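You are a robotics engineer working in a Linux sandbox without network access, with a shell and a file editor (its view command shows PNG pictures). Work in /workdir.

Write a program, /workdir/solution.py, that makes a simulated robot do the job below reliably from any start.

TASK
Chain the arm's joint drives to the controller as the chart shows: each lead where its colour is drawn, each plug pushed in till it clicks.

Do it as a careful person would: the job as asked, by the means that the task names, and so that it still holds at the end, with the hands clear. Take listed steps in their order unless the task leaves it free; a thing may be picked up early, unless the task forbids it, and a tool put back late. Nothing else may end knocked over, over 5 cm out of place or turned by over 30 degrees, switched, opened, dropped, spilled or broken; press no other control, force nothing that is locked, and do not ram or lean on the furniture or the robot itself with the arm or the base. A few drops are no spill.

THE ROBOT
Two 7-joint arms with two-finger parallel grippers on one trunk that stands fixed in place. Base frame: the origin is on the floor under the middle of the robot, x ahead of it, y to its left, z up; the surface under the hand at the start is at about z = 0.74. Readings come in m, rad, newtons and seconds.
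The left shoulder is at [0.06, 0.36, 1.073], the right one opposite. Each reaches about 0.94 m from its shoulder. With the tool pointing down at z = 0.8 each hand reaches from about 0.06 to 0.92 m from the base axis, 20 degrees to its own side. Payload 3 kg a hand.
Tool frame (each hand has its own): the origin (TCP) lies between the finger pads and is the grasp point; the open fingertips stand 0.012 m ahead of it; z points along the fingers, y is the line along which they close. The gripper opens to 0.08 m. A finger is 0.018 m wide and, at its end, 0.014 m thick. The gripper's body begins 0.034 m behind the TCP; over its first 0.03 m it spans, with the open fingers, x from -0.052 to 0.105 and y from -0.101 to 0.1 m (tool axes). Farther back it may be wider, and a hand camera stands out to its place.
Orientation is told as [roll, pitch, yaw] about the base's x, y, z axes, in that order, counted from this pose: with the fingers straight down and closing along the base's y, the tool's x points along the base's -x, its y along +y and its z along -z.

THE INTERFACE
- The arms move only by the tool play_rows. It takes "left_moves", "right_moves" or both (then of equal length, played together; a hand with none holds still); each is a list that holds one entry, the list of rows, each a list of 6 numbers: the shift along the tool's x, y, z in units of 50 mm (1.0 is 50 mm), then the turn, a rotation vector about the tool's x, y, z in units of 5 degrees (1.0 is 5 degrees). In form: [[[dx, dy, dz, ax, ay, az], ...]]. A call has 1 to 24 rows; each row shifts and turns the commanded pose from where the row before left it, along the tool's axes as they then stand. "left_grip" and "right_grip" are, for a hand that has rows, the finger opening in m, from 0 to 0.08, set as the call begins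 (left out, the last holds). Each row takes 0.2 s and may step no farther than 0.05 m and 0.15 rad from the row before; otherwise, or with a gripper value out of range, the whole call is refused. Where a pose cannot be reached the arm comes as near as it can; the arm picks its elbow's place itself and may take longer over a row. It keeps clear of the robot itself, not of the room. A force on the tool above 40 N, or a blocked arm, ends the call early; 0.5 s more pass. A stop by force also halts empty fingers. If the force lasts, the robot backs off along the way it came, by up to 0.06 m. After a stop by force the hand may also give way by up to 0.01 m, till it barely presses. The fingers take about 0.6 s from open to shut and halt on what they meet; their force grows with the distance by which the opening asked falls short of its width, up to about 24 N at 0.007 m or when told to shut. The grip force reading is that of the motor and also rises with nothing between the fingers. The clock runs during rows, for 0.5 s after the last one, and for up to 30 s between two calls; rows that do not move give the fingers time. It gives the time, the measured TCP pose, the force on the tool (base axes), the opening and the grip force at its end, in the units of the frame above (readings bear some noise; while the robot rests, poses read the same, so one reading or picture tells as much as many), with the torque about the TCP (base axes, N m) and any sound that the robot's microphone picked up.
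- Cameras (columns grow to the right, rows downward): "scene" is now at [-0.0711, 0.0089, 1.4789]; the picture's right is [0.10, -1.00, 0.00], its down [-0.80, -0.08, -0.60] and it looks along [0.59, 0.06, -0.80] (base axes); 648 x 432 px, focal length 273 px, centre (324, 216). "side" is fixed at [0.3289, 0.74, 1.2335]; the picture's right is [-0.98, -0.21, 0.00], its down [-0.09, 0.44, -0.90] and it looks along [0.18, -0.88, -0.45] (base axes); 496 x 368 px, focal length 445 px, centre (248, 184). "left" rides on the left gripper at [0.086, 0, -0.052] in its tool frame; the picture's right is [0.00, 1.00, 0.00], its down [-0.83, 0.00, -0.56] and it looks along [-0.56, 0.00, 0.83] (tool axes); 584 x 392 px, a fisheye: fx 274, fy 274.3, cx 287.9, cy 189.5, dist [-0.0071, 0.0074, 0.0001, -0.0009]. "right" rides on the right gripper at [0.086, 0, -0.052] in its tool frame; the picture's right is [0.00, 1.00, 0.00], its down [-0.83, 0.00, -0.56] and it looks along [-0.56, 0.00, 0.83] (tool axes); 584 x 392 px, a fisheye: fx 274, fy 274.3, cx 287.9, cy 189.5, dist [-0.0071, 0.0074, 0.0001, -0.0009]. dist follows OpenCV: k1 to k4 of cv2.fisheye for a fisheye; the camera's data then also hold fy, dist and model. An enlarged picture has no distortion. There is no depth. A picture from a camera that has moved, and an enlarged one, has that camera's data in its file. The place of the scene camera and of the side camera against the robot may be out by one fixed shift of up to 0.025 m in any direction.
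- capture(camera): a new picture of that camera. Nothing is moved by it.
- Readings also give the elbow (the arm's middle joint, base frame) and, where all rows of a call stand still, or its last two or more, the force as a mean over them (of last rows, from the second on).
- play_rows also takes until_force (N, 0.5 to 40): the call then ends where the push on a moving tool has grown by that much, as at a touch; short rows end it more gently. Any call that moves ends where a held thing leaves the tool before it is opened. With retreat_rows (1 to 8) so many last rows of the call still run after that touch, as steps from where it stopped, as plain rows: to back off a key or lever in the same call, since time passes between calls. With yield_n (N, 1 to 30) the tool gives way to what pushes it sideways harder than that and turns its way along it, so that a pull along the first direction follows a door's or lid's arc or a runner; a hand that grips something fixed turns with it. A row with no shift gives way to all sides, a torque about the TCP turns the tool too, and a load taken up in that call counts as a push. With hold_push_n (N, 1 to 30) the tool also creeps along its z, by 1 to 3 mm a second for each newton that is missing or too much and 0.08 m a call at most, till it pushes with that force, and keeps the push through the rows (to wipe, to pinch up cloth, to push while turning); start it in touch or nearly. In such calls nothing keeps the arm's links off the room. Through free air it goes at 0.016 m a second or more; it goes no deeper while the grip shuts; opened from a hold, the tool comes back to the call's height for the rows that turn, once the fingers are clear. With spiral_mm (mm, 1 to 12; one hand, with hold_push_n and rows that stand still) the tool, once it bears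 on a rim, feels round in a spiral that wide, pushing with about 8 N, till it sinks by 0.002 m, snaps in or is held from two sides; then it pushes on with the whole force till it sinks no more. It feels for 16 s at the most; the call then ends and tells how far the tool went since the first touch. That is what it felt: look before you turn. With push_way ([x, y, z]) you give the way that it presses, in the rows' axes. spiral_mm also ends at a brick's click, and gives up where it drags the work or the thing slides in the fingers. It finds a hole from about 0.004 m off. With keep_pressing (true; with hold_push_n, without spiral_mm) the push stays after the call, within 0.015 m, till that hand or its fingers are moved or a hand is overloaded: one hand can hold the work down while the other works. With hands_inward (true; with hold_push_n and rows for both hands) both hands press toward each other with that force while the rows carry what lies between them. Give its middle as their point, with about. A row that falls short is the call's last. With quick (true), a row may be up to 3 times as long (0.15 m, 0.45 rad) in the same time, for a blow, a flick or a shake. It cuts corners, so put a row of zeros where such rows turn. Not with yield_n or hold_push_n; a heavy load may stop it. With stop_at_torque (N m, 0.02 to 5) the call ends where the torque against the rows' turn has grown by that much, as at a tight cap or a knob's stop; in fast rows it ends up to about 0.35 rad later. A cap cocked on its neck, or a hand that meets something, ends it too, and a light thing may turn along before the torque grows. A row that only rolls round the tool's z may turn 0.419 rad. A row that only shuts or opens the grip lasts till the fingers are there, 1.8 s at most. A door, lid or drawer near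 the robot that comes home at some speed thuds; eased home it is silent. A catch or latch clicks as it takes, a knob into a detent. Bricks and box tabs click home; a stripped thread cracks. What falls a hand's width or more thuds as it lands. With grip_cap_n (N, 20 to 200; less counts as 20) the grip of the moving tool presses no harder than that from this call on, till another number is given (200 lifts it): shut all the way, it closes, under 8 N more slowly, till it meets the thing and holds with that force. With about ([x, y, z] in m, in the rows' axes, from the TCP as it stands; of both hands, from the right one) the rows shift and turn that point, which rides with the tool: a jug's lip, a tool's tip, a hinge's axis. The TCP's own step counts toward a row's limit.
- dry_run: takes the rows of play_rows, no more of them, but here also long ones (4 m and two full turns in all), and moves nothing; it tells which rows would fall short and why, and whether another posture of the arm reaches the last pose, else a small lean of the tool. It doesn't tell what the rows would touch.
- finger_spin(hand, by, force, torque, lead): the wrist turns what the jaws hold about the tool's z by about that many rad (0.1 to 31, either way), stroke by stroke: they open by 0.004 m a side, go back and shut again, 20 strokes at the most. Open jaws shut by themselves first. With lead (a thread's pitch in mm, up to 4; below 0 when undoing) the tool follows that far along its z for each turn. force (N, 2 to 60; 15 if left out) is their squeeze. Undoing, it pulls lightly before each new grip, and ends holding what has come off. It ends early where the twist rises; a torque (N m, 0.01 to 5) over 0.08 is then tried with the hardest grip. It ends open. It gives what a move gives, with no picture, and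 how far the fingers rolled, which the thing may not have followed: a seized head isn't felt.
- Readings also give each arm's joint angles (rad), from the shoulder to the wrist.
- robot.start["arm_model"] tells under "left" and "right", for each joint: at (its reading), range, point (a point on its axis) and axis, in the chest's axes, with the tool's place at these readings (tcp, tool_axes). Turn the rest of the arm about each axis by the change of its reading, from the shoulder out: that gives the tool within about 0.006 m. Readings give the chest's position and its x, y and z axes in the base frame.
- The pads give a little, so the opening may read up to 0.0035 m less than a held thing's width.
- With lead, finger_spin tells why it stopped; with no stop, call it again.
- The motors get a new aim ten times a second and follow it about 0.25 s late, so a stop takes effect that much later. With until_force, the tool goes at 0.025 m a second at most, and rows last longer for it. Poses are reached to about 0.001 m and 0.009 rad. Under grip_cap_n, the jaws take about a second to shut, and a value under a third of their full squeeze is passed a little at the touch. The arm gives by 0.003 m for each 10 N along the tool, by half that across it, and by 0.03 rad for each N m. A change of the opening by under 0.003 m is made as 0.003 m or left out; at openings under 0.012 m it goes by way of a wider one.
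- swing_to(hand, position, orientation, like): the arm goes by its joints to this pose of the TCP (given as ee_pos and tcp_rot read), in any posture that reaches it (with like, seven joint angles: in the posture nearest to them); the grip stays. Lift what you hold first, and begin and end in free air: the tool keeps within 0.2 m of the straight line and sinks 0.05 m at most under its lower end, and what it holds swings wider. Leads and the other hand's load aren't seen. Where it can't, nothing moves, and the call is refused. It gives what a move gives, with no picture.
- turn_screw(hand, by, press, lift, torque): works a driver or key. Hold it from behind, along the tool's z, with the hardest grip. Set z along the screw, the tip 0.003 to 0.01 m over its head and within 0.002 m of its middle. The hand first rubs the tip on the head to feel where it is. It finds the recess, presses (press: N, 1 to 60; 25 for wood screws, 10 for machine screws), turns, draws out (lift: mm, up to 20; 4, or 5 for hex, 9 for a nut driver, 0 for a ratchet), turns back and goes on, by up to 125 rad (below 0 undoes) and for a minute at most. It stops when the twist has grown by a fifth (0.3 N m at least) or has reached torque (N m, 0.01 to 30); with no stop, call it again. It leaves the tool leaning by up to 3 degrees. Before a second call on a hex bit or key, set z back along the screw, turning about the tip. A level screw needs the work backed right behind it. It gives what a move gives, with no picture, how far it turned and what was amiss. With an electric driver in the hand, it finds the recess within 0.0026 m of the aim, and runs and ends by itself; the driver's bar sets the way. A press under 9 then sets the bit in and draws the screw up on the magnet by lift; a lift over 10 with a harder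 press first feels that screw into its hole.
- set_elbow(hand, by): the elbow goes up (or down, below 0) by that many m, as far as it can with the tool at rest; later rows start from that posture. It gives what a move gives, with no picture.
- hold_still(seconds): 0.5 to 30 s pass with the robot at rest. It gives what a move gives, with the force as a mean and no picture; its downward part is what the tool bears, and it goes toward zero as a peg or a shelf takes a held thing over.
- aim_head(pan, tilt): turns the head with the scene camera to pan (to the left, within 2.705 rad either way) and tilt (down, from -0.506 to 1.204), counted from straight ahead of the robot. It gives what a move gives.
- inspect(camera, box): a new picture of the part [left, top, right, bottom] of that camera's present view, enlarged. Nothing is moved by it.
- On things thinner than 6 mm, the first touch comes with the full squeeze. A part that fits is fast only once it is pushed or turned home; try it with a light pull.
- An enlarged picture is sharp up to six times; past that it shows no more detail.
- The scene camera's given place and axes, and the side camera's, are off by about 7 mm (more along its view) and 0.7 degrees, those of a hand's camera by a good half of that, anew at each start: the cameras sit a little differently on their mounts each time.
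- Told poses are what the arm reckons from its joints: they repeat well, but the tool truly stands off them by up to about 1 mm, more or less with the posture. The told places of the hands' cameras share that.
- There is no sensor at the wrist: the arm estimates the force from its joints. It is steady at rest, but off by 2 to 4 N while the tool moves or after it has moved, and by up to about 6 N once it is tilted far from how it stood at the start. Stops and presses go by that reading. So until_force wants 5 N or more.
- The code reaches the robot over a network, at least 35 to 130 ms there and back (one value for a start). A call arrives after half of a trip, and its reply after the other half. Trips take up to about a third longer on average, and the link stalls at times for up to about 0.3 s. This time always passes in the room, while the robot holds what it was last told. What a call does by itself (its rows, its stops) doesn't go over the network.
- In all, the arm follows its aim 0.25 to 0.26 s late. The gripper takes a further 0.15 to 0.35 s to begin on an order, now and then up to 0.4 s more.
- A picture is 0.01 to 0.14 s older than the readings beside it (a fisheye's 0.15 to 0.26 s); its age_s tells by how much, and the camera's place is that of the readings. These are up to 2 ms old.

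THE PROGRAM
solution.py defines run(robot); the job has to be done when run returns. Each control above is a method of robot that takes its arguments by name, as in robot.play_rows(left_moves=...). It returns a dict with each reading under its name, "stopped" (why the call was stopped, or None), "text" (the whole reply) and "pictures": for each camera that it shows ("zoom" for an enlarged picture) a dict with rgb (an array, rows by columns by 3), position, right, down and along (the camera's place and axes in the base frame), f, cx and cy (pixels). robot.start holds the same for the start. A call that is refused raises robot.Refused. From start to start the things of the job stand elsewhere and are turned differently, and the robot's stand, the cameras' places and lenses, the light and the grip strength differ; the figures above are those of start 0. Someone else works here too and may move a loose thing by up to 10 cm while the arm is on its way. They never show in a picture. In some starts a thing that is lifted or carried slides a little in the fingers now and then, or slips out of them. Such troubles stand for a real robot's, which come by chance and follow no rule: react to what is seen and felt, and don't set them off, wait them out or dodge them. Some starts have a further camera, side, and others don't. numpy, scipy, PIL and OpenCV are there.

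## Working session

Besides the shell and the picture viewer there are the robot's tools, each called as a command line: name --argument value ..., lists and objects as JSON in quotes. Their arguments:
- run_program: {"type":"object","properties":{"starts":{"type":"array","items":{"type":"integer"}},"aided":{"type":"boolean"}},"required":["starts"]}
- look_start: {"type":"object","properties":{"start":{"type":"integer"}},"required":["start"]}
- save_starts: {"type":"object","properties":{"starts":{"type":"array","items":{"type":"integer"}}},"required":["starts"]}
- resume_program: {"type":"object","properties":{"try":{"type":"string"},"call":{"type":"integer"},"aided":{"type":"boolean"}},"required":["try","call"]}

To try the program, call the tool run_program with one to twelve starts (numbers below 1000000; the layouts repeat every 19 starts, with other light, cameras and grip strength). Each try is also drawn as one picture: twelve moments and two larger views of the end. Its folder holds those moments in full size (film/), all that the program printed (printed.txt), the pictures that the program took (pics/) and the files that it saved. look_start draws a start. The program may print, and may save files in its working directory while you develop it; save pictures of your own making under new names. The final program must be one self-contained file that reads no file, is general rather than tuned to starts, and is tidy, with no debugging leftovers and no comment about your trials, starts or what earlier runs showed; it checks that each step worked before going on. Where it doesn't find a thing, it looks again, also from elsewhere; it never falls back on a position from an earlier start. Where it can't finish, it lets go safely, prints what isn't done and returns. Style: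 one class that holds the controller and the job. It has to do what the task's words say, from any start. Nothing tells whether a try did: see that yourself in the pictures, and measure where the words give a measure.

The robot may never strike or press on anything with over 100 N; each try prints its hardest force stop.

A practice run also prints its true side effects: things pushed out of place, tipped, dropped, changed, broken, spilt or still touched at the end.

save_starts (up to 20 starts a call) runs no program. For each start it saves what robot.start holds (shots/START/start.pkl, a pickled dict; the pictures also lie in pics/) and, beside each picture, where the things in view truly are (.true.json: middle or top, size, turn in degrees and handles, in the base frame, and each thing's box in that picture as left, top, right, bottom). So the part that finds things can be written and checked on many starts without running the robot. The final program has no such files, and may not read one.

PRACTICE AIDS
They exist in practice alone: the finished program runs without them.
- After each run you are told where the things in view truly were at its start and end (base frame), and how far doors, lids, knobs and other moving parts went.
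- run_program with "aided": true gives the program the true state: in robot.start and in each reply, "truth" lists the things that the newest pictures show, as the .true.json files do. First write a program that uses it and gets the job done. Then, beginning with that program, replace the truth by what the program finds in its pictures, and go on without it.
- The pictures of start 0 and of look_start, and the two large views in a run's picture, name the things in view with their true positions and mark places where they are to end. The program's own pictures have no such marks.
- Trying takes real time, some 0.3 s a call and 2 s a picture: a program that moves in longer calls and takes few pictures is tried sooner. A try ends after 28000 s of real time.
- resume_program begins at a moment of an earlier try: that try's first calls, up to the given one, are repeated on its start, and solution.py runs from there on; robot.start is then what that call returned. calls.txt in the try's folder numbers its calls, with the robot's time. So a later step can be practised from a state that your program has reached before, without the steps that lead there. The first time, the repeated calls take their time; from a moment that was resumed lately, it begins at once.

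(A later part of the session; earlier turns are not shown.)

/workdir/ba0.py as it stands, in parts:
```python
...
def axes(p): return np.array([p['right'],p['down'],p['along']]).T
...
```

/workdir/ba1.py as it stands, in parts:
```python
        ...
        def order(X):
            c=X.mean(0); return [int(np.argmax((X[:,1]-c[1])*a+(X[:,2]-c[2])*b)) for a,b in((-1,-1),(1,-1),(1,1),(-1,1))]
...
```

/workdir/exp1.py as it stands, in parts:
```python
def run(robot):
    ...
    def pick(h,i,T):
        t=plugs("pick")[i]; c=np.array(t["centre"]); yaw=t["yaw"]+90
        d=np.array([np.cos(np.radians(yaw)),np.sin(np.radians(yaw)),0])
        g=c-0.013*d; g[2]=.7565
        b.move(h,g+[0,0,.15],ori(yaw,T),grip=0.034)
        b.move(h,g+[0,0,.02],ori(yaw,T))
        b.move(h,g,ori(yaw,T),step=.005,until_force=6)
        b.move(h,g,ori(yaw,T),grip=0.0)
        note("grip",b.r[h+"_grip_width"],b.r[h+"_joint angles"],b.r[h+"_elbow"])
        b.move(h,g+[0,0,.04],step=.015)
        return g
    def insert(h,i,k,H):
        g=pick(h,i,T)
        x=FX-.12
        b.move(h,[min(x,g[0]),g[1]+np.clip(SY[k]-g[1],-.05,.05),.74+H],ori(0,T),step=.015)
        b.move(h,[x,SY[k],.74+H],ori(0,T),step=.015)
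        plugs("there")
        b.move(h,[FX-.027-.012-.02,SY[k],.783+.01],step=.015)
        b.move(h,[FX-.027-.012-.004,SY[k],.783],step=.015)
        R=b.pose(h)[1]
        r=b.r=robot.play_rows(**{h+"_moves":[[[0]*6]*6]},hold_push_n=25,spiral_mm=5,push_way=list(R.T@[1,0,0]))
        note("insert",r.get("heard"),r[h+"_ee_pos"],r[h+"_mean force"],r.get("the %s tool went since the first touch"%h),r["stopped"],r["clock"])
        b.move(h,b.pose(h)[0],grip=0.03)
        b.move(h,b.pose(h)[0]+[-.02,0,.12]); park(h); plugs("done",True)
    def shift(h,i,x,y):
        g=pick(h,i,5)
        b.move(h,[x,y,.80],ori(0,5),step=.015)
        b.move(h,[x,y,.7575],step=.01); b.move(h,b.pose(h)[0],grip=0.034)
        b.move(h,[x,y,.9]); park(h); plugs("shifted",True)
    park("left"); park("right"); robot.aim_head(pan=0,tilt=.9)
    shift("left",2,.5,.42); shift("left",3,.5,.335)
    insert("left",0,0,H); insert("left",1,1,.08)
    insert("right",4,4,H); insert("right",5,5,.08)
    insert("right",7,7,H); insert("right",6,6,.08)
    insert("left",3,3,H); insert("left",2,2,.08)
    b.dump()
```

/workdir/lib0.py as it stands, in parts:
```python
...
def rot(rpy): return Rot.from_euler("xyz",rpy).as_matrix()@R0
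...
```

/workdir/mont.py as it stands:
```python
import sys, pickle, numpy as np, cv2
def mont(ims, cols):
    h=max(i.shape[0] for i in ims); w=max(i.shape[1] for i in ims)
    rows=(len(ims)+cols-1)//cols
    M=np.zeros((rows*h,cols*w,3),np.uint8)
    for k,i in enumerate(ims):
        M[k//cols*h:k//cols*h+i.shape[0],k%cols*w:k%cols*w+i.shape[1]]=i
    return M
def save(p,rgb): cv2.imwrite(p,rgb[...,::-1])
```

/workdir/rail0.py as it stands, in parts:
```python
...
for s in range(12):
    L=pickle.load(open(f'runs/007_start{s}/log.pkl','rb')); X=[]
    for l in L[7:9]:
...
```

```bash
cd /workdir; cat ba1.py; python3 - <<'E'
from mont import *
L=pickle.load(open('runs/008_start0/log.pkl','rb'))
F=[l for l in L if l['tag']=='f']
for l in F: print(l['cam'],l['box'],l['pic']['f'],l['pic']['cx'],l['pic']['cy'],l['read'][l['cam']+'_grip_width'],l['read'][l['cam']+'_ee_pos'],l['read'][l['cam']+'_tcp_rot'])
save('view/m1.png',mont([cv2.resize(l['pic']['rgb'],None,fx=.75,fy=.75,interpolation=cv2.INTER_AREA) for l in F],4))
print(pickle.load(open('ba1.pkl','rb')))
E
```

```text
from ba0 import *
L=pickle.load(open('runs/008_start0/log.pkl','rb'))
obs=[]
for n,l in enumerate(L):
    if l['tag']!='a': continue
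    p=l['pic']
    for q,qi in frames(p['rgb']):
        r=ray(p,q); X=p['position']+r*((0.61-p['position'][0])/r[:,:1])
        ri=ray(p,qi); Xi=p['position']+ri*((0.61-p['position'][0])/ri[:,:1])
        def order(X):
            c=X.mean(0); return [int(np.argmax((X[:,1]-c[1])*a+(X[:,2]-c[2])*b)) for a,b in((-1,-1),(1,-1),(1,1),(-1,1))]
        if np.ptp(X[:,1])<.018: continue
        obs.append((n,X.mean(0)[1],q[order(X)],qi[order(Xi)]))
ys=0.2368-np.array([0,101,145,246,290,391,435,536])/1e3
ids=[int(np.argmin(abs(ys-o[1]))) for o in obs]
print(len(obs),np.bincount(ids))
ns=sorted(set(o[0] for o in obs))
S=np.array([(-1,-1),(1,-1),(1,1),(-1,1)])
def res(x):
    x0,yaw,z,w,h,wi,hi,dzi=x[12:20]; Y=x[20:28]; off=x[28:31]; E=x[31:].reshape(-1,6)
    r=[]
    for o,i in zip(obs,ids):
        k=6*(L[o[0]]['cam']=='left'); dr,dt=x[k:k+3],x[k+3:k+6]
        p=L[o[0]]['pic']; e=E[ns.index(o[0])]
        A=axes(p)@Rot.from_rotvec(dr+e[:3]).as_matrix(); C=p['position']+axes(p)@dt+e[3:]+off*(k-3)/3
        for q,W,H,dz in((o[2],w,h,0),(o[3],wi,hi,dzi)):
            y=Y[i]+S[:,0]*W/2
            X=np.c_[x0-np.sin(yaw)*y,np.cos(yaw)*y,z+dz+S[:,1]*H/2]
            c=(X-C)@A
            r.append((c[:,:2]/c[:,2:]*p['f']+[p['cx']-.5,p['cy']-.5]-q).ravel()/.3)
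    r.append((E/[.001,.001,.001,.0004,.0004,.0004]).ravel()); r.append(off/.0005)
    r.append(x[:12]/.007)
    return np.concatenate(r)
x=np.r_[np.zeros(12),.61,0,.775,.024,.021,.013,.009,0,ys,0,0,0,np.zeros(6*len(ns))]
s=least_squares(res,x,loss='soft_l1',x_scale=.001)
np.set_printoptions(suppress=True,precision=2,linewidth=150)
print('rms',np.sqrt(np.mean(s.fun**2)))
cov=np.linalg.inv(s.jac.T@s.jac)
print(s.x[:20]*1000); print(np.sqrt(np.diag(cov))[:20]*1000); Y=s.x[20:28]; print(Y*1000,np.diff(Y)*1000,s.x[28:31]*1e3); print(s.x[31:].reshape(-1,6).std(0)*1000)
pickle.dump((s.x,ns),open('ba1.pkl','wb'))
I=[l['pic']['rgb'] for l in L if l['tag']=='f']
save('view/m1.png',mont([I[0],I[2],I[3],I[4],I[6],I[7]],3))
right [148, 160, 428, 392] 408.0 291.6 105.1 0.0802 [0.4501, -0.3004, 0.9301] [0.005, 0.784, 0.005]
right [148, 160, 428, 392] 408.0 291.6 105.1 0.0502 [0.4501, -0.3004, 0.9301] [0.005, 0.784, 0.005]
right [218, 240, 358, 380] 868.1 291.4 -162.0 0.0201 [0.4501, -0.3004, 0.9301] [0.005, 0.784, 0.005]
right [218, 240, 358, 380] 868.1 291.4 -162.0 0.0 [0.4501, -0.3004, 0.9301] [0.005, 0.784, 0.005]
left [148, 160, 428, 392] 408.0 291.6 105.1 0.0802 [0.4497, 0.3007, 0.9304] [0.002, 0.785, 0.002]
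left [148, 160, 428, 392] 408.0 291.6 105.1 0.0502 [0.4497, 0.3007, 0.9304] [0.002, 0.785, 0.002]
left [218, 240, 358, 380] 868.1 291.4 -162.0 0.0201 [0.4497, 0.3007, 0.9304] [0.002, 0.785, 0.002]
left [218, 240, 358, 380] 868.1 291.4 -162.0 0.0 [0.4497, 0.3007, 0.9304] [0.002, 0.785, 0.002]
(array([-7.38685051e-04,  1.78508704e-03,  7.97923064e-04, -2.88453505e-03,
        1.08793188e-03, -7.55928293e-03,  4.58392292e-03,  1.16025999e-03,
       -7.35293086e-03, -6.36887699e-04, -7.55819103e-04, -8.82643327e-03,
        6.10680439e-01, -6.73928184e-04,  7.73921172e-01,  2.43312593e-02,
        2.13021719e-02,  1.31535335e-02,  9.14869827e-03, -1.70420508e-04,
        2.37297217e-01,  1.36295933e-01,  9.21325453e-02, -8.70971839e-03,
       -5.26983060e-02, -1.53616670e-01, -1.97612717e-01, -2.98766596e-01,
       -4.02995669e-04, -2.26577915e-04,  2.92153580e-04, -5.64808840e-06,
       -8.47253979e-05,  1.49953844e-04, -1.10190499e-05, -5.30329026e-05,
       -4.07904220e-05,  8.82900700e-05, -1.01358507e-04, -2.19704210e-04,
       -4.42032199e-05,  4.18398657e-06, -5.65866441e-05,  3.24639944e-05,
       -1.46435175e-04, -2.07184149e-04,  2.62381087e-04, -1.06474835e-04,
       -5.07952620e-05, -2.03820812e-04,  2.18770293e-05,  9.37304719e-05,
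        1.52204536e-04, -6.54415164e-05,  7.36716917e-05, -1.65165426e-04,
        1.75646906e-04, -4.36636808e-05,  1.81110950e-04,  1.14676228e-04,
       -3.27639250e-05, -3.92469682e-05, -4.39198567e-05, -2.69413537e-05,
       -1.17294738e-05,  2.75450886e-05, -7.97663248e-06, -1.98429970e-04,
        6.11811915e-05,  1.39566429e-04,  8.43459420e-05, -6.07976590e-05,
        6.11197867e-06, -2.48938705e-04,  4.03316301e-04, -9.20253805e-05,
        8.49594941e-05,  2.30723116e-04, -7.73880093e-05,  1.69277108e-05,
        1.75911449e-04,  4.22499882e-05,  7.05771121e-05,  1.74509699e-04,
       -8.55242714e-05,  1.56207544e-04, -2.85989025e-04, -1.89114767e-04,
        1.28447655e-04, -1.32318377e-04, -6.62676770e-05, -1.05868543e-04,
       -1.06309227e-04, -1.12091427e-04,  6.81388483e-05, -6.47015077e-05,
       -2.52325983e-05,  2.36261397e-06, -2.98828431e-05, -1.10762553e-04,
        2.14560313e-04,  1.97728566e-05, -8.85272495e-05, -3.60261900e-06,
        4.14210954e-05,  2.80323411e-04,  4.07788148e-05,  1.84094617e-05,
       -4.12911137e-05,  6.44860948e-05,  2.24500497e-05,  1.37532862e-05,
       -2.10435871e-04, -6.34512278e-07,  1.75312164e-04,  3.26867657e-04,
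        1.18354692e-04,  6.73014137e-05, -2.69138026e-04,  8.08461693e-05,
       -6.07362011e-05,  1.33315001e-04, -2.16485022e-04,  1.06145844e-04,
       -1.15136466e-04, -1.02324247e-04,  1.92106011e-04,  1.01533611e-04,
       -1.78824548e-04, -7.58361033e-05, -5.53200760e-04, -6.81300831e-05,
        8.51183236e-05,  3.54290922e-05,  2.28656664e-04,  2.04471694e-04,
       -1.87114466e-04,  8.54119325e-05,  4.94553526e-05, -5.93259457e-05,
        1.00251989e-05,  1.73358704e-04, -4.78101913e-05, -5.24617284e-06,
        5.65303319e-05, -1.04602975e-04, -5.88763619e-05,  8.62875142e-05,
        6.29152475e-05, -1.39576689e-05,  9.18685134e-05, -1.42838479e-04,
       -8.10275665e-05,  2.78458678e-04,  3.80539155e-05,  5.85341282e-05,
       -4.03179961e-05,  1.00248737e-04,  2.41503448e-04, -5.53457542e-04,
        5.48122190e-05, -2.41280277e-04, -1.24900750e-04, -8.51903379e-05,
       -3.33549358e-05,  8.37294324e-06,  3.81221675e-05,  6.71398078e-06,
        2.67525132e-05,  1.04837436e-04, -1.72572248e-04, -1.45914926e-04,
       -3.97327382e-05, -8.29620616e-05, -4.70010463e-05, -2.10409499e-06,
        2.47345587e-04, -5.69621686e-05, -4.27661767e-05,  1.60705612e-04,
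        1.75547075e-05,  1.15036691e-04,  2.68456478e-04, -1.67525820e-04,
        2.46791291e-05,  1.90403775e-04, -1.32974062e-04, -1.16547595e-04,
       -1.84698994e-04, -6.67280824e-05,  5.00103025e-05, -7.54565447e-05,
        1.06575991e-04, -9.70588508e-05,  3.58169894e-06, -3.11374601e-05,
       -3.64586634e-05,  5.09587591e-05,  8.43348925e-05, -3.23617307e-05,
       -3.49647578e-04, -3.01344287e-05, -5.87147092e-06, -2.25438543e-04,
        1.86051166e-05,  1.15710152e-04, -1.48215351e-04, -6.85898793e-07,
        3.83904050e-05, -1.01844256e-04, -1.17621942e-04,  1.07138513e-05,
        2.29630410e-05,  6.39542843e-05,  1.39091783e-04,  6.71490187e-07,
       -3.29612398e-05,  1.99963774e-04, -4.92801481e-05,  1.53126824e-04,
       -1.04417569e-04, -8.06141215e-05, -3.28650429e-05,  1.44345326e-04,
       -2.13515158e-05, -4.09684588e-05, -1.51454616e-05,  7.25794685e-05,
        2.84700317e-05, -6.84371527e-05,  3.43006144e-04,  1.70529937e-04,
       -3.17456888e-04,  2.02897113e-04,  1.86649978e-04]), [4, 5, 6, 7, 8, 9, 10, 11, 12, 13, 14, 15, 16, 17, 18, 19, 20, 21, 26, 27, 28, 29, 30, 31, 32, 34, 35, 36, 37, 38, 39, 40, 42, 43])
```

View /workdir/view/m1.png

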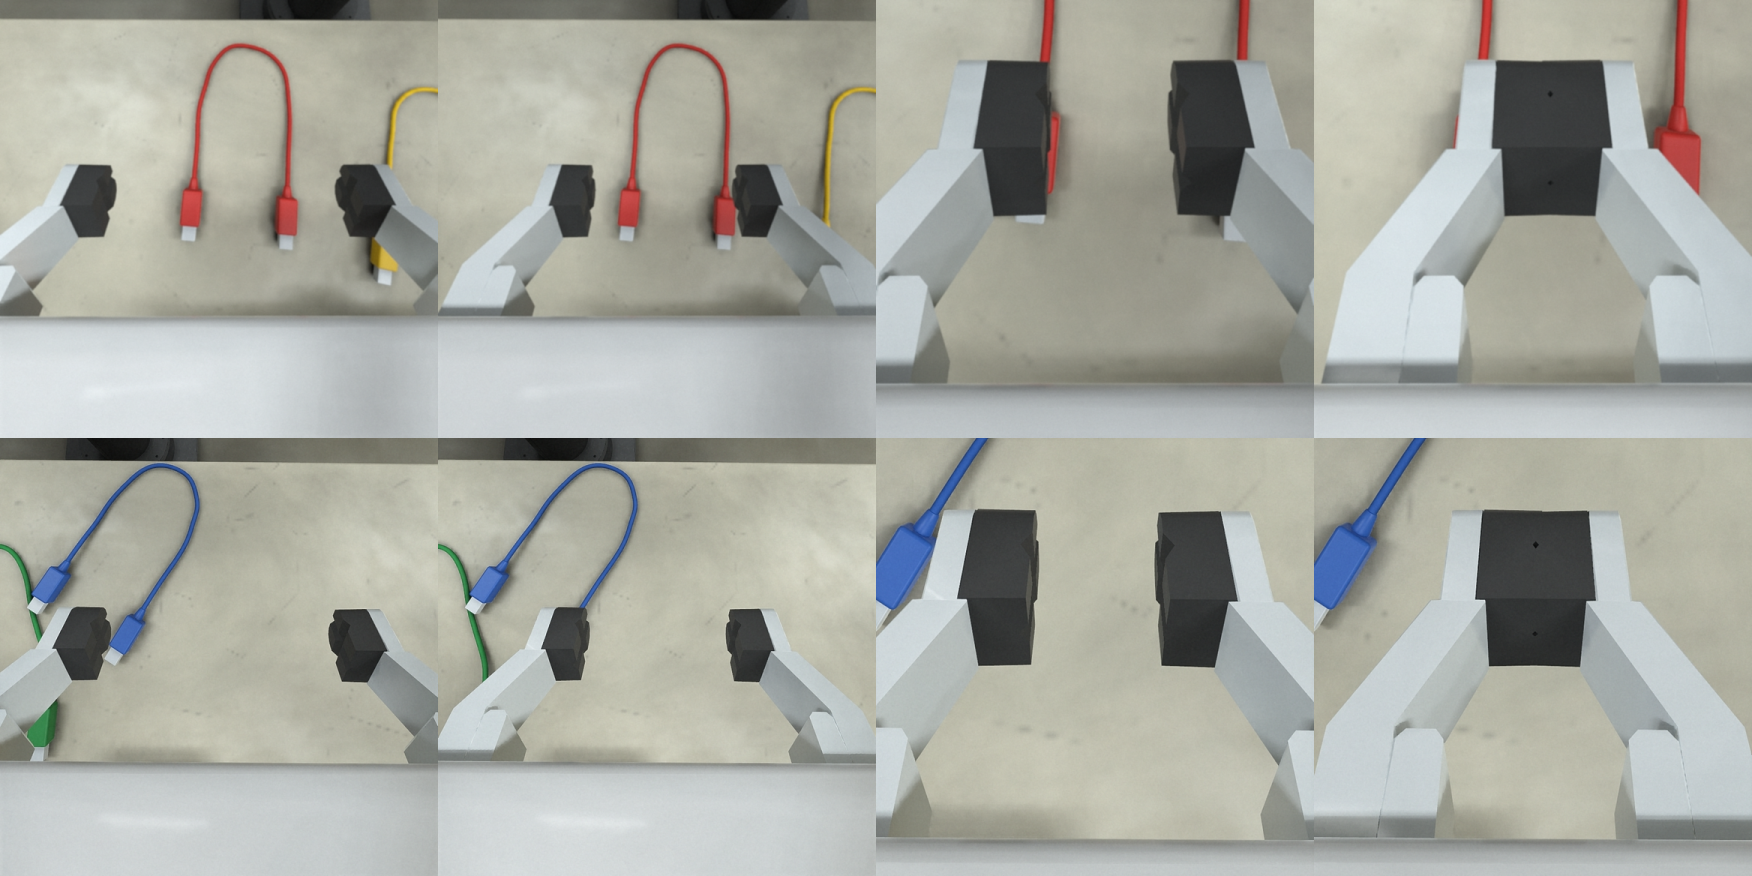

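```bash
cd /workdir; cat > pad0.py <<'E'
from ba0 import *
np.set_printoptions(precision=2,suppress=True,linewidth=160)
L=pickle.load(open('runs/008_start0/log.pkl','rb')); x,_=pickle.load(open('ba1.pkl','rb'))
def pads(rgb):
    im=cv2.GaussianBlur(rgb.astype(np.float32),(0,0),1); v=im.max(2); ref=np.median(v)
    m=((v<.55*ref)&(v-im.min(2)<.12*ref)).astype(np.uint8)
    m=cv2.morphologyEx(m,cv2.MORPH_OPEN,np.ones((5,5),np.uint8))
    cs,_=cv2.findContours(m,cv2.RETR_EXTERNAL,cv2.CHAIN_APPROX_SIMPLE)
    out=[]
    for c in cs:
        M=cv2.moments(cv2.convexHull(c))
        if M['m00']>1500 and c[:,0,1].min()>5: out.append((M['m10']/M['m00'],M['m01']/M['m00'],M['m00'],cv2.contourArea(c)/M['m00']))
    return np.array(sorted(out))
for l in L:
    if l['tag']!='f': continue
    h=l['cam']; p=l['pic']; w=l['read'][h+'_grip_width']
    if w<.01: continue
    k=6*(h=='left'); A=axes(p)@Rot.from_rotvec(x[k:k+3]).as_matrix(); C=p['position']+axes(p)@x[k+3:k+6]
    P=np.array(l['read'][h+'_ee_pos']); R=rot(l['read'][h+'_tcp_rot'])
    b=pads(p['rgb'])
    r=np.c_[(b[:,0]+.5-p['cx'])/p['f'],(b[:,1]+.5-p['cy'])/p['f'],np.ones(len(b))]@A.T@R
    c=(C-P)@R
    print(h,w,'cam',c*1000,'area',b[:,2]/p['f']**2*1e4,b[:,3])
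    for zz in (0.002,):
        X=c+r*((zz-c[2])/r[:,2:]); print('  ',X*1000,(X[1,1]-X[0,1]-w)*500)
E
python3 pad0.py
cat > col0.py <<'E'
from ba0 import *
import matplotlib; matplotlib.use('Agg'); import matplotlib.pyplot as plt
fig,ax=plt.subplots(3,4,figsize=(16,10))
for s in range(12):
    L=pickle.load(open(f'runs/007_start{s}/log.pkl','rb'))
    im=np.concatenate([cv2.GaussianBlur(l['pic']['rgb'].astype(np.float32),(0,0),.7) for l in L[5:7]])
    ref=np.median(im.reshape(-1,3),0); hsv=cv2.cvtColor(im/ref,cv2.COLOR_RGB2HSV)
    m=hsv[...,1]*hsv[...,2]>.12
    a=ax.flat[s]; a.hist2d((hsv[...,0][m]+40)%360-40,hsv[...,1][m],bins=[120,40],range=[[-40,320],[0,1]],norm=matplotlib.colors.LogNorm()); a.set_title(f"{s} {ref}")
plt.tight_layout(); plt.savefig('view/m1.png',dpi=80)
E
python3 col0.py
```

```text
right 0.0802 cam [ 89.2   -4.   -58.67] area [312.26 447.42] [0.97 0.81]
   [[ -0.28 -45.83   2.  ]
 [ -6.81  46.05   2.  ]] 5.841796953914846
right 0.0502 cam [ 89.2   -4.   -58.67] area [269.28 296.73] [0.96 0.96]
   [[ -0.36 -30.9    2.  ]
 [ -0.27  28.55   2.  ]] 4.629088166444788
right 0.0201 cam [ 89.2   -4.   -58.67] area [243.21 264.27] [0.94 0.95]
   [[ -0.45 -15.94   2.  ]
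 [ -0.91  13.72   2.  ]] 4.77619453320851
left 0.0802 cam [ 90.42  -1.28 -59.66] area [329.47 333.41] [0.97 0.97]
   [[ -2.43 -46.01   2.  ]
 [ -2.69  45.29   2.  ]] 5.550496083960008
left 0.0502 cam [ 90.42  -1.28 -59.66] area [285.56 288.89] [0.96 0.96]
   [[ -2.49 -30.82   2.  ]
 [ -2.65  29.97   2.  ]] 5.295160787694826
left 0.0201 cam [ 90.42  -1.28 -59.66] area [249.8  254.16] [0.96 0.96]
   [[ -2.62 -15.63   2.  ]
 [ -2.71  14.71   2.  ]] 5.12318615798877Traceback (most recent call last):
  File "/workdir/col0.py", line 2, in <module>
    import matplotlib; matplotlib.use('Agg'); import matplotlib.pyplot as plt
    ^^^^^^^^^^^^^^^^^
ModuleNotFoundError: No module named 'matplotlib'
```

```bash
cd /workdir; python3 - <<'E'
from ba0 import *
np.set_printoptions(precision=2,suppress=True,linewidth=160)
for s in (0,1,2,5,9,13):
    st=pickle.load(open(f'shots/{s}/start.pkl','rb'))
    for h in ('left','right'):
        p=st['pictures'][h]; R=rot(st[h+'_tcp_rot']); print(s,h,(p['position']-st[h+'_ee_pos'])@R*1000,(R.T@axes(p))[:,2]*1000,p['f'],p['cx'],p['cy'])
E
sed -i 's/^    P=np.array(l.*/    R=axes(p)@np.array([[0,1,0],[-.8272,0,-.562],[-.562,0,.8272]]); P=p["position"]-R@[.086,0,-.052]/' pad0.py; python3 pad0.py
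cat > col0.py <<'E'
from ba0 import *
I=[]
for s in range(12):
    L=pickle.load(open(f'runs/007_start{s}/log.pkl','rb'))
    im=np.concatenate([cv2.GaussianBlur(l['pic']['rgb'].astype(np.float32),(0,0),.7) for l in L[5:7]])
    ref=np.median(im.reshape(-1,3),0); hsv=cv2.cvtColor(im/ref,cv2.COLOR_RGB2HSV)
    m=hsv[...,1]*hsv[...,2]>.12
    H=np.histogram2d(hsv[...,1][m],(hsv[...,0][m]+40)%360-40,bins=[50,100],range=[[0,1],[-40,260]])[0][::-1]
    a=cv2.applyColorMap(cv2.resize(np.uint8(np.clip(np.log1p(H)*40,0,255)),(450,200),interpolation=0),cv2.COLORMAP_JET)[...,::-1].copy()
    for hh in range(-30,260,30): cv2.line(a,(int((hh+40)*1.5),190),(int((hh+40)*1.5),200),(255,255,255)); cv2.putText(a,str(hh),(int((hh+40)*1.5)-8,187),0,.35,(255,255,255))
    cv2.putText(a,f"{s} {ref.round()}",(150,15),0,.5,(255,255,255)); I.append(a)
save('view/m1.png',mont(I,3))
E
python3 col0.py
```

```text
0 left [ 84.9  -0.6 -51.7] [-562.1   -0.2  827.1] 274.0 287.9 189.5
0 right [ 86.   -0.8 -51.4] [-562.3    0.2  826.9] 274.0 287.9 189.5
1 left [ 85.41  -0.96 -51.53] [-562.26   -1.    826.98] 274.0 287.9 189.5
1 right [ 86.71  -0.63 -51.73] [-563.05   -0.22  826.48] 274.0 287.9 189.5
2 left [ 86.5  -1.3 -51.7] [-563.4   -0.6  826.2] 274.0 287.9 189.5
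2 right [ 87.2   -0.43 -51.8 ] [-563.2    -1.03  826.3 ] 274.0 287.9 189.5
5 left [ 87.8   0.3 -51.6] [-560.5    0.1  828.2] 274.0 287.9 189.5
5 right [ 86.6    0.87 -52.03] [-560.76   -0.52  827.98] 274.0 287.9 189.5
9 left [ 85.4   0.5 -51.7] [-563.1    1.9  826.4] 274.0 287.9 189.5
9 right [ 85.6   -0.23 -51.8 ] [-563.      1.27  826.5 ] 274.0 287.9 189.5
13 left [ 85.71  -1.13 -51.53] [-562.16    0.38  826.98] 274.0 287.9 189.5
13 right [ 86.7  -0.7 -51.4] [-561.4    1.   827.5] 274.0 287.9 189.5
right 0.0802 cam [ 89.37  -2.88 -58.87] area [312.26 447.42] [0.97 0.81]
   [[ -0.2  -44.81   2.  ]
 [ -6.88  47.26   2.  ]] 5.9367906197977796
right 0.0502 cam [ 89.37  -2.88 -58.87] area [269.28 296.73] [0.96 0.96]
   [[ -0.29 -29.86   2.  ]
 [ -0.3   29.73   2.  ]] 4.692651350349928
right 0.0201 cam [ 89.37  -2.88 -58.87] area [243.21 264.27] [0.94 0.95]
   [[ -0.41 -14.87   2.  ]
 [ -0.92  14.85   2.  ]] 4.80765729351171
left 0.0802 cam [ 91.59  -0.64 -58.88] area [329.47 333.41] [0.97 0.97]
   [[ -0.04 -44.78   2.  ]
 [ -0.4   45.37   2.  ]] 4.97666840101954
left 0.0502 cam [ 91.59  -0.65 -58.88] area [285.56 288.89] [0.96 0.96]
   [[ -0.1  -29.79   2.  ]
 [ -0.33  30.23   2.  ]] 4.908420963254525
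left 0.0201 cam [ 91.59  -0.65 -58.88] area [249.8  254.16] [0.96 0.96]
   [[ -0.27 -14.8    2.  ]
 [ -0.39  15.17   2.  ]] 4.932434234944969
```

View /workdir/view/m1.png

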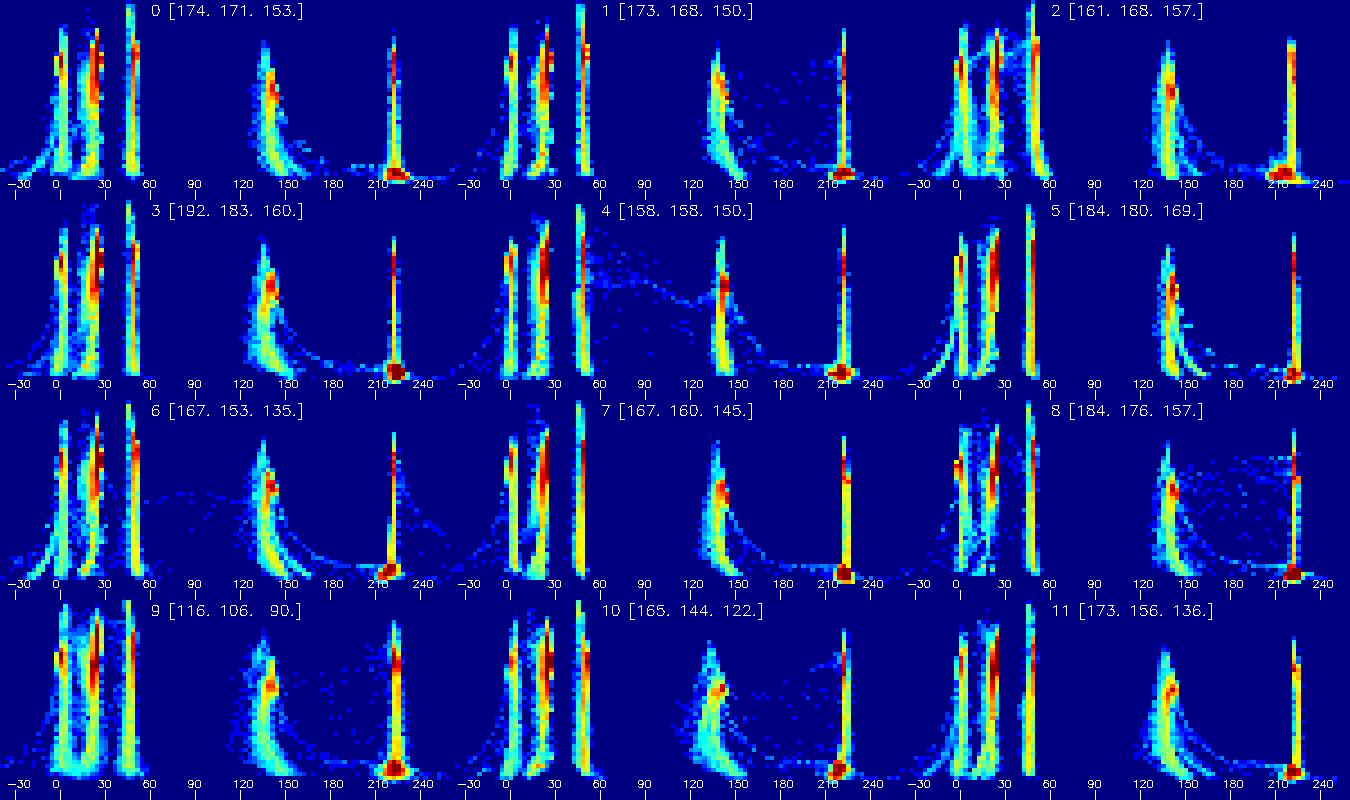

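```bash
cd /workdir; cat > core.py <<'E'
"""Chain the joint drives to their controller with the leads that the chart shows.

The head camera surveys the bench, a hand camera measures each plug just before it is taken,
and every plug is pushed into its socket till it is heard to click. Lengths are in metres.
A place on the bench is often given against the row of sockets: `back` is the distance in
front of their faces, `along` the distance from the leftmost socket to the right.
"""
from itertools import combinations, product

import cv2
import numpy as np
from scipy.optimize import least_squares, minimize
from scipy.spatial.transform import Rotation

# The robot.
SIDES = {"left": 1, "right": -1}
CAMERA_PLACE = np.array([0.086, 0.0, -0.052])
CAMERA_AXES = np.array([[0, 1, 0], [-0.8272, 0, -0.562], [-0.562, 0, 0.8272]]).T
PARK_PLACE = np.array([0.33, 0.58, 1.08])
PARK_JOINTS = np.array([-0.14, -0.73, -0.49, 2.64, -0.34, 1.19, -0.39])
HAND_CORNERS = np.array([(x, side * y, z) for side in (1, -1) for x, y, z in (
    (-0.053, 0.015, -0.05), (-0.02, 0.1, -0.037), (0.02, 0.1, -0.037), (-0.03, 0.1, -0.1),
    (0.03, 0.1, -0.1), (0.105, 0.02, -0.046), (-0.009, 0.03, 0.012), (0.009, 0.03, 0.012))])
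OPENING = 0.03

# The bench, the drives and the plugs. A plug's own x points from its body to its tip.
TABLE = 0.74
FREE_HEIGHT = TABLE + 0.24
SOCKETS = np.array([0.0, 0.101, 0.145, 0.246, 0.290, 0.391, 0.435, 0.536])
SOCKET_HEIGHT = 0.034
LYING = TABLE + 0.0075
BODY = np.array(list(product((-0.015, 0.015), (-0.0083, 0.0083), (-0.0073, 0.0073))))
NECK = np.array(list(product((-0.032, -0.015), (-0.0027, 0.0027), (-0.0025, 0.0025))))
TIP = np.array(list(product((0.015, 0.027), (-0.006, 0.006), (-0.004, 0.004))))
SEATED_BACK = 0.015
LANE_BACK = 0.105
HUES = {"red": (-20, 11), "yellow": (38, 64), "green": (112, 170), "blue": (203, 242)}
ORANGE = (15, 33)

# Ways to hold a plug. Leaning keeps the hand off the drives while a plug goes in;
# upright keeps the fingertips above any cord on the table.
LEANING = {"behind": 0.012, "above": 0.009, "tilt": np.radians(26), "flip": 0.0}
UPRIGHT = {"behind": 0.0, "above": 0.010, "tilt": 0.0, "flip": 0.0}


class Setback(Exception):
    """A step did not work out; the bench has to be looked at again."""


class Wiring:
    """Moves the arms, reads the cameras and does the wiring job."""

    def __init__(self, robot):
        self.robot = robot
        self.state = robot.start
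        self.lens = dict(robot.start["pictures"])
        self.mount = {camera: np.zeros(6) for camera in ("scene", *SIDES)}
        self.white = {camera: np.full(3, 170.0) for camera in self.mount}
        self.rail = None        # x, y, z of the leftmost socket and the yaw into it
        self.order = []         # the chart's colour for each pair of sockets
        self.clicked = set()    # sockets that hold a plug which was heard to click
        self.filled = {}        # socket -> the plug seen in it
        self.loose = []         # plugs seen on the table
        self.clutter = {}       # colour, or "edge" -> table points covered by it
        self.tries = {}         # colour -> steps spent on that lead

    # ------------------------------------------------------------------ geometry

    @staticmethod
    def spin(yaw):
        c, s = np.cos(yaw), np.sin(yaw)
        return np.array([[c, -s, 0], [s, c, 0], [0, 0, 1]])

    @staticmethod
    def wrap(angle):
        return (angle + np.pi) % (2 * np.pi) - np.pi

    def attitude(self, yaw, tilt):
        """Tool axes for fingers that point down and lean forward by `tilt`."""
        lean = Rotation.from_euler("y", -tilt).as_matrix()
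        return self.spin(yaw) @ lean @ np.diag([-1.0, 1.0, -1.0])

    def place(self, back, along, height, rail=None):
        """The base-frame point of a place given against the sockets."""
        x, y, _, yaw = self.rail if rail is None else rail
        return np.array([x, y, height]) - self.spin(yaw) @ [back, along, 0]

    def against_rail(self, points):
        """`back` and `along` of base-frame points."""
        local = (self.rail[:3] - points) @ self.spin(self.rail[3])
        return local[..., 0], local[..., 1]

    def region(self, backs, alongs, heights):
        return np.array([self.place(*corner) for corner in product(backs, alongs, heights)])

    def holding(self, centre, yaw, hold):
        """The tool's pose when it holds a plug that has this centre and yaw."""
        offset = self.spin(yaw) @ [-hold["behind"], 0, hold["above"]]
        return centre + offset, self.attitude(yaw + hold["flip"], hold["tilt"])

    # ---------------------------------------------------------------- controller

    def call(self, control, **arguments):
        self.state = getattr(self.robot, control)(**arguments)
        return self.state

    def pose(self, hand):
        turn = Rotation.from_euler("xyz", self.state[hand + "_tcp_rot"]).as_matrix()
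        return np.array(self.state[hand + "_ee_pos"]), turn @ np.diag([-1.0, 1.0, -1.0])

    @staticmethod
    def rows(start, goal, step, sweep):
        """Equal rows of at most `step` m and `sweep` rad along the line between two poses."""
        shift = goal[0] - start[0]
        turn = Rotation.from_matrix(start[1].T @ goal[1]).as_rotvec()
        count = int(max(np.linalg.norm(shift) / step, np.linalg.norm(turn) / sweep)) + 1
        axes = [start[1] @ Rotation.from_rotvec(turn * row / count).as_matrix()
                for row in range(count)]
        return [(np.r_[shift @ now / 0.05, np.degrees(turn) / 5] / count).tolist() for now in axes]

    def move(self, hand, goal, guard=None, grip=None):
        """Go straight to a pose and tell whether the tool arrived.

        With `guard` the move is slow and ends where it meets that force.
        """
        options = {} if grip is None else {hand + "_grip": grip}
        if guard:
            options["until_force"] = guard
        step, sweep = (0.01, 0.08) if guard else (0.035, 0.12)
        rows = self.rows(self.pose(hand), goal, step, sweep)
        for first in range(0, len(rows), 24):
            self.call("play_rows", **{hand + "_moves": [rows[first:first + 24]]}, **options)
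            if self.state["stopped"] or "out of reach" in self.state["text"]:
                break
        place, axes = self.pose(hand)
        askew = Rotation.from_matrix(axes.T @ goal[1]).magnitude()
        return np.linalg.norm(place - goal[0]) < (0.004 if guard else 0.008) and askew < 0.06

    def go(self, hand, path, **options):
        for goal in path:
            if not self.move(hand, goal, **options):
                raise Setback(self.state["stopped"] or "the arm fell short")

    def reaches(self, hand, path):
        poses = [self.pose(hand), *path]
        rows = [row for leg in zip(poses, poses[1:]) for row in self.rows(*leg, 1.0, 1.0)]
        try:
            reply = self.robot.dry_run(**{hand + "_moves": [rows]})
        except self.robot.Refused:
            return False
        return "every row is in reach" in reply["text"]

    def set_grip(self, hand, opening):
        self.call("play_rows", **{hand + "_moves": [[[0.0] * 6]], hand + "_grip": opening})
        return self.state[hand + "_grip_width"]

    def park(self, hand):
        """Rise clear of the bench and go where the head camera sees past the arm."""
        side = SIDES[hand]
        place, axes = self.pose(hand)
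        if place[2] < FREE_HEIGHT - 0.02:
            away = 0.0 if self.rail is None else max(0.0, 0.12 - self.against_rail(place)[0])
            self.move(hand, (place + [-0.3 * away, 0, min(0.11, FREE_HEIGHT - place[2])], axes))
            self.move(hand, (np.r_[place[0] - away, place[1], FREE_HEIGHT], axes))
        rest = (PARK_PLACE * [1, side, 1], self.attitude(0, 0))
        joints = PARK_JOINTS * [side, 1, side, 1, side, 1, side]
        arrived = self.move(hand, rest)
        if not arrived or np.abs(self.state[hand + "_joint angles"] - joints).max() > 0.5:
            try:
                self.call("swing_to", hand=hand, position=rest[0].tolist(),
                          orientation=[0.0, 0.0, 0.0], like=joints.tolist())
            except self.robot.Refused:
                self.move(hand, rest)

    # ------------------------------------------------------------------- cameras

    def view_of(self, camera, picture):
        """A pinhole picture with its told pose, which `corrected` improves."""
        return {"camera": camera, "f": picture["f"], "place": np.array(picture["position"]),
                "axes": np.array([picture["right"], picture["down"], picture["along"]]).T,
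                "middle": np.array([picture["cx"], picture["cy"]]) - 0.5,
                "image": cv2.GaussianBlur(picture["rgb"].astype(np.float32), (0, 0), 0.7)}

    @staticmethod
    def corrected(view, mount):
        """The view with its camera shifted and turned on its mount."""
        return dict(view, place=view["place"] + view["axes"] @ mount[:3],
                    axes=view["axes"] @ Rotation.from_rotvec(mount[3:]).as_matrix())

    def look(self, camera, points):
        """An enlarged view that takes in these points."""
        lens = self.lens[camera]
        if camera in SIDES:
            self.call("hold_still", seconds=0.6)
            place, axes = self.pose(camera)
            local = ((points - place) @ axes - CAMERA_PLACE) @ CAMERA_AXES
            radius = np.hypot(local[:, :1], local[:, 1:2]) + 1e-9
            pixels = local[:, :2] / radius * np.arctan2(radius, local[:, 2:]) * lens["f"]
            pixels += [lens["cx"], lens["cy"]]
        else:
            pixels = self.project(
                self.corrected(self.view_of(camera, lens), self.mount[camera]), points)
        size = np.array(lens["rgb"].shape[1::-1])
        low = np.clip(pixels.min(0), 0, size - 40)
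        high = np.clip(pixels.max(0), low + 40, size)
        reply = self.call("inspect", camera=camera, box=[int(edge) for edge in (*low, *high)])
        return self.corrected(self.view_of(camera, reply["pictures"]["zoom"]), self.mount[camera])

    @staticmethod
    def project(view, points):
        local = (points - view["place"]) @ view["axes"]
        return local[..., :2] / local[..., 2:] * view["f"] + view["middle"]

    @staticmethod
    def ground(view, pixels, height):
        """Where the rays through these pixels meet a level plane."""
        slopes = (np.asarray(pixels, float) - view["middle"]) / view["f"]
        rays = slopes @ view["axes"].T[:2] + view["axes"][:, 2]
        return view["place"] + rays * (height - view["place"][2]) / np.minimum(rays[..., 2:], -1e-6)

    def ground_map(self, view, height):
        rows, columns = np.indices(view["image"].shape[:2])
        return self.ground(view, np.dstack([columns, rows]), height)

    def masks(self, view):
        """The pixels of each colour, judged against the colour of the table."""
        image = (view["image"] / self.white[view["camera"]]).astype(np.float32)
        hue, saturation, value = cv2.split(cv2.cvtColor(image, cv2.COLOR_RGB2HSV))
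        hue = (hue + 60) % 360 - 60
        vivid = (saturation > 0.38) & (saturation * value > 0.1)
        masks = {name: vivid & (hue > low) & (hue < high)
                 for name, (low, high) in dict(HUES, orange=ORANGE).items()}
        masks["white"] = ~vivid & (value > 0.7) & (image[..., 2] > 1.06 * image[..., 0])
        masks["dark"] = ~vivid & (value < 0.6)
        return masks

    @staticmethod
    def blobs(mask, least):
        """Outlines of the patches of a mask that cover at least so many pixels."""
        outlines, _ = cv2.findContours(np.uint8(mask), cv2.RETR_EXTERNAL, cv2.CHAIN_APPROX_NONE)
        return [outline for outline in outlines if cv2.contourArea(outline) >= least]

    @staticmethod
    def centroid(outline):
        moments = cv2.moments(outline)
        return np.array([moments["m10"], moments["m01"]]) / moments["m00"]

    def calibrate(self, hand, along):
        """Find where a hand's camera truly sits from how it sees its own two finger pads."""
        for back, aside in product((0.13, 0.17), (0.0, 0.04, -0.04)):
            over = self.place(back, along + aside, TABLE + 0.19)
            if not self.move(hand, (over, self.attitude(self.rail[3], -0.7)), grip=0.05):
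                continue
            self.mount[hand] = np.zeros(6)
            place, axes = self.pose(hand)
            frame = np.array(list(product((-0.03, 0.03), (-0.05, 0.05), (0.002,))))
            view = self.look(hand, place + frame @ axes.T)
            self.white[hand] = np.median(view["image"][:150].reshape(-1, 3), axis=0)
            image = view["image"] / self.white[hand]
            dark = np.uint8((image.max(2) < 0.52) & (np.ptp(image, axis=2) < 0.12))
            dark = cv2.morphologyEx(dark, cv2.MORPH_OPEN, np.ones((5, 5), np.uint8))
            hulls = [cv2.convexHull(blob) for blob in self.blobs(dark, 0.015 * view["f"] ** 2)]
            reach = self.state[hand + "_grip_width"] / 2 + 0.0048
            pads = np.array([[-0.0002, -reach, 0.002], [-0.0002, reach, 0.002]])
            pads = view["place"] + (pads - CAMERA_PLACE) @ CAMERA_AXES @ view["axes"].T
            for pair in combinations(hulls, 2):
                seen = np.array(sorted(map(tuple, map(self.centroid, pair))))

                def misfit(free):
                    moved = self.corrected(view, np.r_[free[:3], 0, 0, free[3]])
                    return (self.project(moved, pads) - seen).ravel()

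                free = least_squares(misfit, np.zeros(4), x_scale=0.001).x
                ranges = np.linalg.norm(pads - view["place"] - view["axes"] @ free[:3], axis=1)
                sizes = np.array([cv2.contourArea(hull) for hull in pair]) / view["f"] ** 2
                sizes *= ((pads[0] - view["place"]) @ view["axes"][:, 2] - free[2]) ** 2
                self.last = (free, sizes, ranges)
                if np.abs(free[:3]).max() < 0.02 and abs(free[3]) < 0.025 \
                        and sizes.min() > 0.00022 and sizes.max() < 0.00034:
                    self.mount[hand] = np.r_[free[:3], 0, 0, free[3]]
                    return
        raise Setback(f"the {hand} camera does not see the finger pads")

    # ------------------------------------------------------- sockets and the chart

    def rings(self, view):
        """Pixel centres of light four-cornered frames round a dark hole."""
        grey = view["image"].mean(2) / self.white[view["camera"]].mean()
        centres = []
        for level in 0.3 * 1.13 ** np.arange(11):
            outlines, tree = cv2.findContours(np.uint8(grey > level), cv2.RETR_CCOMP,
                                              cv2.CHAIN_APPROX_NONE)
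            for outline, (_, _, child, parent) in zip(outlines, [] if tree is None else tree[0]):
                area = cv2.contourArea(outline)
                if parent >= 0 or child < 0 or area < 150:
                    continue
                quad = cv2.approxPolyDP(outline, 0.04 * cv2.arcLength(outline, True), True)
                if len(quad) == 4 and cv2.contourArea(quad) > 0.85 * area \
                        and 0.12 < cv2.contourArea(outlines[child]) / area < 0.45:
                    centre = self.centroid(outline)
                    if all(np.linalg.norm(centre - other) > 4 for other in centres):
                        centres.append(centre)
        return centres

    def sockets_in(self, view, within):
        """(view, socket, pixel) for each ring that lies where a socket is expected."""
        found = []
        for pixel in self.rings(view):
            back, along = self.against_rail(self.ground(view, pixel, self.rail[2]))
            socket = np.argmin(np.abs(SOCKETS - along))
            if abs(back) < 2 * within and abs(SOCKETS[socket] - along) < within:
                found.append((view, socket, pixel))
        return found

    def find_rail(self):
        """Find the row of sockets below the orange arm; returns the sightings of them."""
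        height = TABLE + SOCKET_HEIGHT
        for pan, tilt in ((0.0, 0.88), (0.0, 0.75), (0.25, 0.88), (-0.25, 0.88)):
            self.call("aim_head", pan=pan, tilt=tilt)
            self.call("hold_still", seconds=0.5)
            self.lens["scene"] = self.call("capture", camera="scene")["pictures"]["scene"]
            view = self.view_of("scene", self.lens["scene"])
            x, y, _ = np.moveaxis(self.ground_map(view, TABLE), 2, 0)
            near = (abs(x - 0.52) < 0.1) & (abs(y) < 0.3)
            self.white["scene"] = np.median(view["image"][near], axis=0)
            orange = self.masks(view)["orange"] & (abs(x - 0.75) < 0.4) & (abs(y) < 0.7)
            if orange.sum() < 50:
                continue
            middle = self.ground(view, np.median(np.argwhere(orange), axis=0)[::-1], TABLE + 0.1)
            frame = np.array(list(product((-0.1, 0.06), (-0.16, 0.16), (-0.066,))))
            views = [self.look("scene", middle + frame + [0, y, 0]) for y in (0.27, 0, -0.27)]
            seen = [self.ground(view, pixel, height) for view in views for pixel in self.rings(view)]
            seen = np.array([complex(x, y) for x, y, _ in seen])
            best = (0, None)
            for left, right in product(seen, seen):
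                for first, second in combinations(SOCKETS, 2):
                    way = (right - left) / (second - first)
                    if abs(abs(way) - 1) < 0.06 and way.imag < -0.7:
                        row = left + (SOCKETS - first) * way
                        gaps = np.abs(row[:, None] - seen).min(1)
                        best = max(best, (np.sum(np.maximum(0, 1 - gaps / 0.012)), row),
                                   key=lambda entry: entry[0])
            if best[0] > 5.8:
                row = best[1]
                way = (row[-1] - row[0]) / abs(row[-1] - row[0])
                first = row.mean() - SOCKETS.mean() * way
                self.rail = np.array([first.real, first.imag, height, np.angle(way * 1j)])
                return [found for view in views for found in self.sockets_in(view, 0.02)]
        raise Setback("the sockets were not found")

    def sight_sockets(self, hand, along):
        """Sightings of the sockets round a place, from close by."""
        for back, rise in ((0.10, 0.13), (0.13, 0.16), (0.08, 0.17)):
            stand = self.place(back, along, TABLE + rise), self.attitude(self.rail[3], 0.15)
            if self.move(hand, stand, grip=0.08):
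                frame = self.region((-0.02, 0.02), (along - 0.11, along + 0.11), (self.rail[2],))
                found = self.sockets_in(self.look(hand, frame), 0.021)
                if len(found) >= 2:
                    return found
        return []

    def misses(self, sightings, rail, mount=np.zeros(6)):
        """How far, in pixels, the sockets were seen from where they would appear."""
        return np.concatenate([
            self.project(self.corrected(view, mount),
                         self.place(0, SOCKETS[socket], rail[2], rail)) - pixel
            for view, socket, pixel in sightings])

    def fit_rail(self, sightings, doubt):
        known = self.rail
        self.rail = least_squares(
            lambda rail: np.r_[self.misses(sightings, rail), (rail - known) / doubt],
            known, loss="soft_l1", x_scale=0.001).x

    def measure_rail(self):
        """Place the sockets with the hand cameras, then set the head camera right by them."""
        from_afar = self.find_rail()
        close = []
        for hand, along in (("left", SOCKETS[:3].mean()), ("right", SOCKETS[-3:].mean())):
            self.calibrate(hand, along)
            close += self.sight_sockets(hand, along)
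            self.park(hand)
        if len(close) < 3:
            raise Setback("the sockets were not seen from close by")
        self.fit_rail(close, doubt=np.array([0.05, 0.05, 0.001, 0.05]))
        self.mount["scene"] = least_squares(
            lambda mount: np.r_[self.misses(from_afar, self.rail, mount), mount / 0.012],
            np.zeros(6), loss="soft_l1", x_scale=0.001).x

    def read_chart(self):
        """Read the order of the four coloured loops drawn on the chart behind the drives."""
        for alongs in ((-0.1, 0.64), (-0.35, 0.35), (0.2, 0.9)):
            view = self.look("scene", self.region((-0.15, -0.33), alongs, (TABLE, TABLE + 0.25)))
            behind = self.against_rail(self.ground_map(view, TABLE))[0] < -0.1
            masks = self.masks(view)
            boxes = [sorted((cv2.boundingRect(blob) for blob in
                             self.blobs(cv2.dilate(np.uint8(masks[colour] & behind), None), 60)),
                            key=lambda box: -box[3])[:6] for colour in HUES]
            best = (0.6, None)
            for choice in product(*boxes):
                left, top, width, height = np.array(choice, float).T
                steps = np.diff(np.sort(left + width / 2))
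                rises = np.diff(top[np.argsort(left)])
                uneven = (np.ptp(height) + np.ptp(steps) + np.ptp(rises)) / height.mean()
                if uneven < best[0] and 0.4 * height.mean() < steps.mean() < 2 * height.mean():
                    best = (uneven, [list(HUES)[index] for index in np.argsort(left)])
            if best[1]:
                self.order = best[1]
                return
        raise Setback("the chart could not be read")

    # --------------------------------------------------------------------- plugs

    def draw_plug(self, view, shape, centre, yaw):
        """A plug's silhouette in a view: 1 where it is coloured, 2 on its white tip."""
        canvas = np.zeros(shape, np.uint8)
        turn = self.spin(yaw)
        parts = [(TIP, 2), (NECK, 1), (BODY, 1)]
        if (view["place"] - centre) @ turn[:, 0] > 0.015:
            parts.reverse()
        for corners, label in parts:
            pixels = np.int32(self.project(view, centre + corners @ turn.T) * 16)
            cv2.fillConvexPoly(canvas, cv2.convexHull(pixels), label, shift=4)
        return canvas

    def fit_plug(self, view, evidence, seed):
        """Fit a lying plug to the evidence round a seed point; returns centre, yaw and quality."""
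        reach = 0.045 * view["f"] / np.linalg.norm(seed - view["place"])
        pixel = self.project(view, seed)
        left, top = np.maximum(pixel - reach, 0).astype(int)
        right, bottom = (pixel + reach).astype(int)
        coloured, white = (layer[top:bottom, left:right].copy() for layer in evidence)
        crop = dict(view, middle=view["middle"] - [left, top])

        def unpack(free):
            return seed + [free[0] / 1000, free[1] / 1000, 0], free[2] / 20

        def cost(free):
            canvas = self.draw_plug(crop, coloured.shape, *unpack(free))
            return -float(coloured[canvas == 1].sum() + white[canvas == 2].sum())

        def refined(free, size):
            simplex = free + np.vstack([np.zeros(3), size * np.eye(3)])
            return minimize(cost, free, method="Nelder-Mead",
                            options={"initial_simplex": simplex, "xatol": 0.1, "fatol": np.inf})

        trials = [np.array([0, 0, 20 * yaw]) for yaw in np.radians(np.arange(0, 360, 15))]
        starts = [min(trials[first:first + 6], key=cost) for first in range(0, 24, 6)]
        best = min((refined(start, 3.0) for start in starts), key=lambda result: result.fun)
        centre, yaw = unpack(refined(best.x, 1.0).x)
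        canvas = self.draw_plug(crop, coloured.shape, centre, yaw)
        whole = not (canvas[[0, -1]].any() or canvas[:, [0, -1]].any())
        quality = coloured[canvas == 1].mean() if whole and canvas.any() else 0.0
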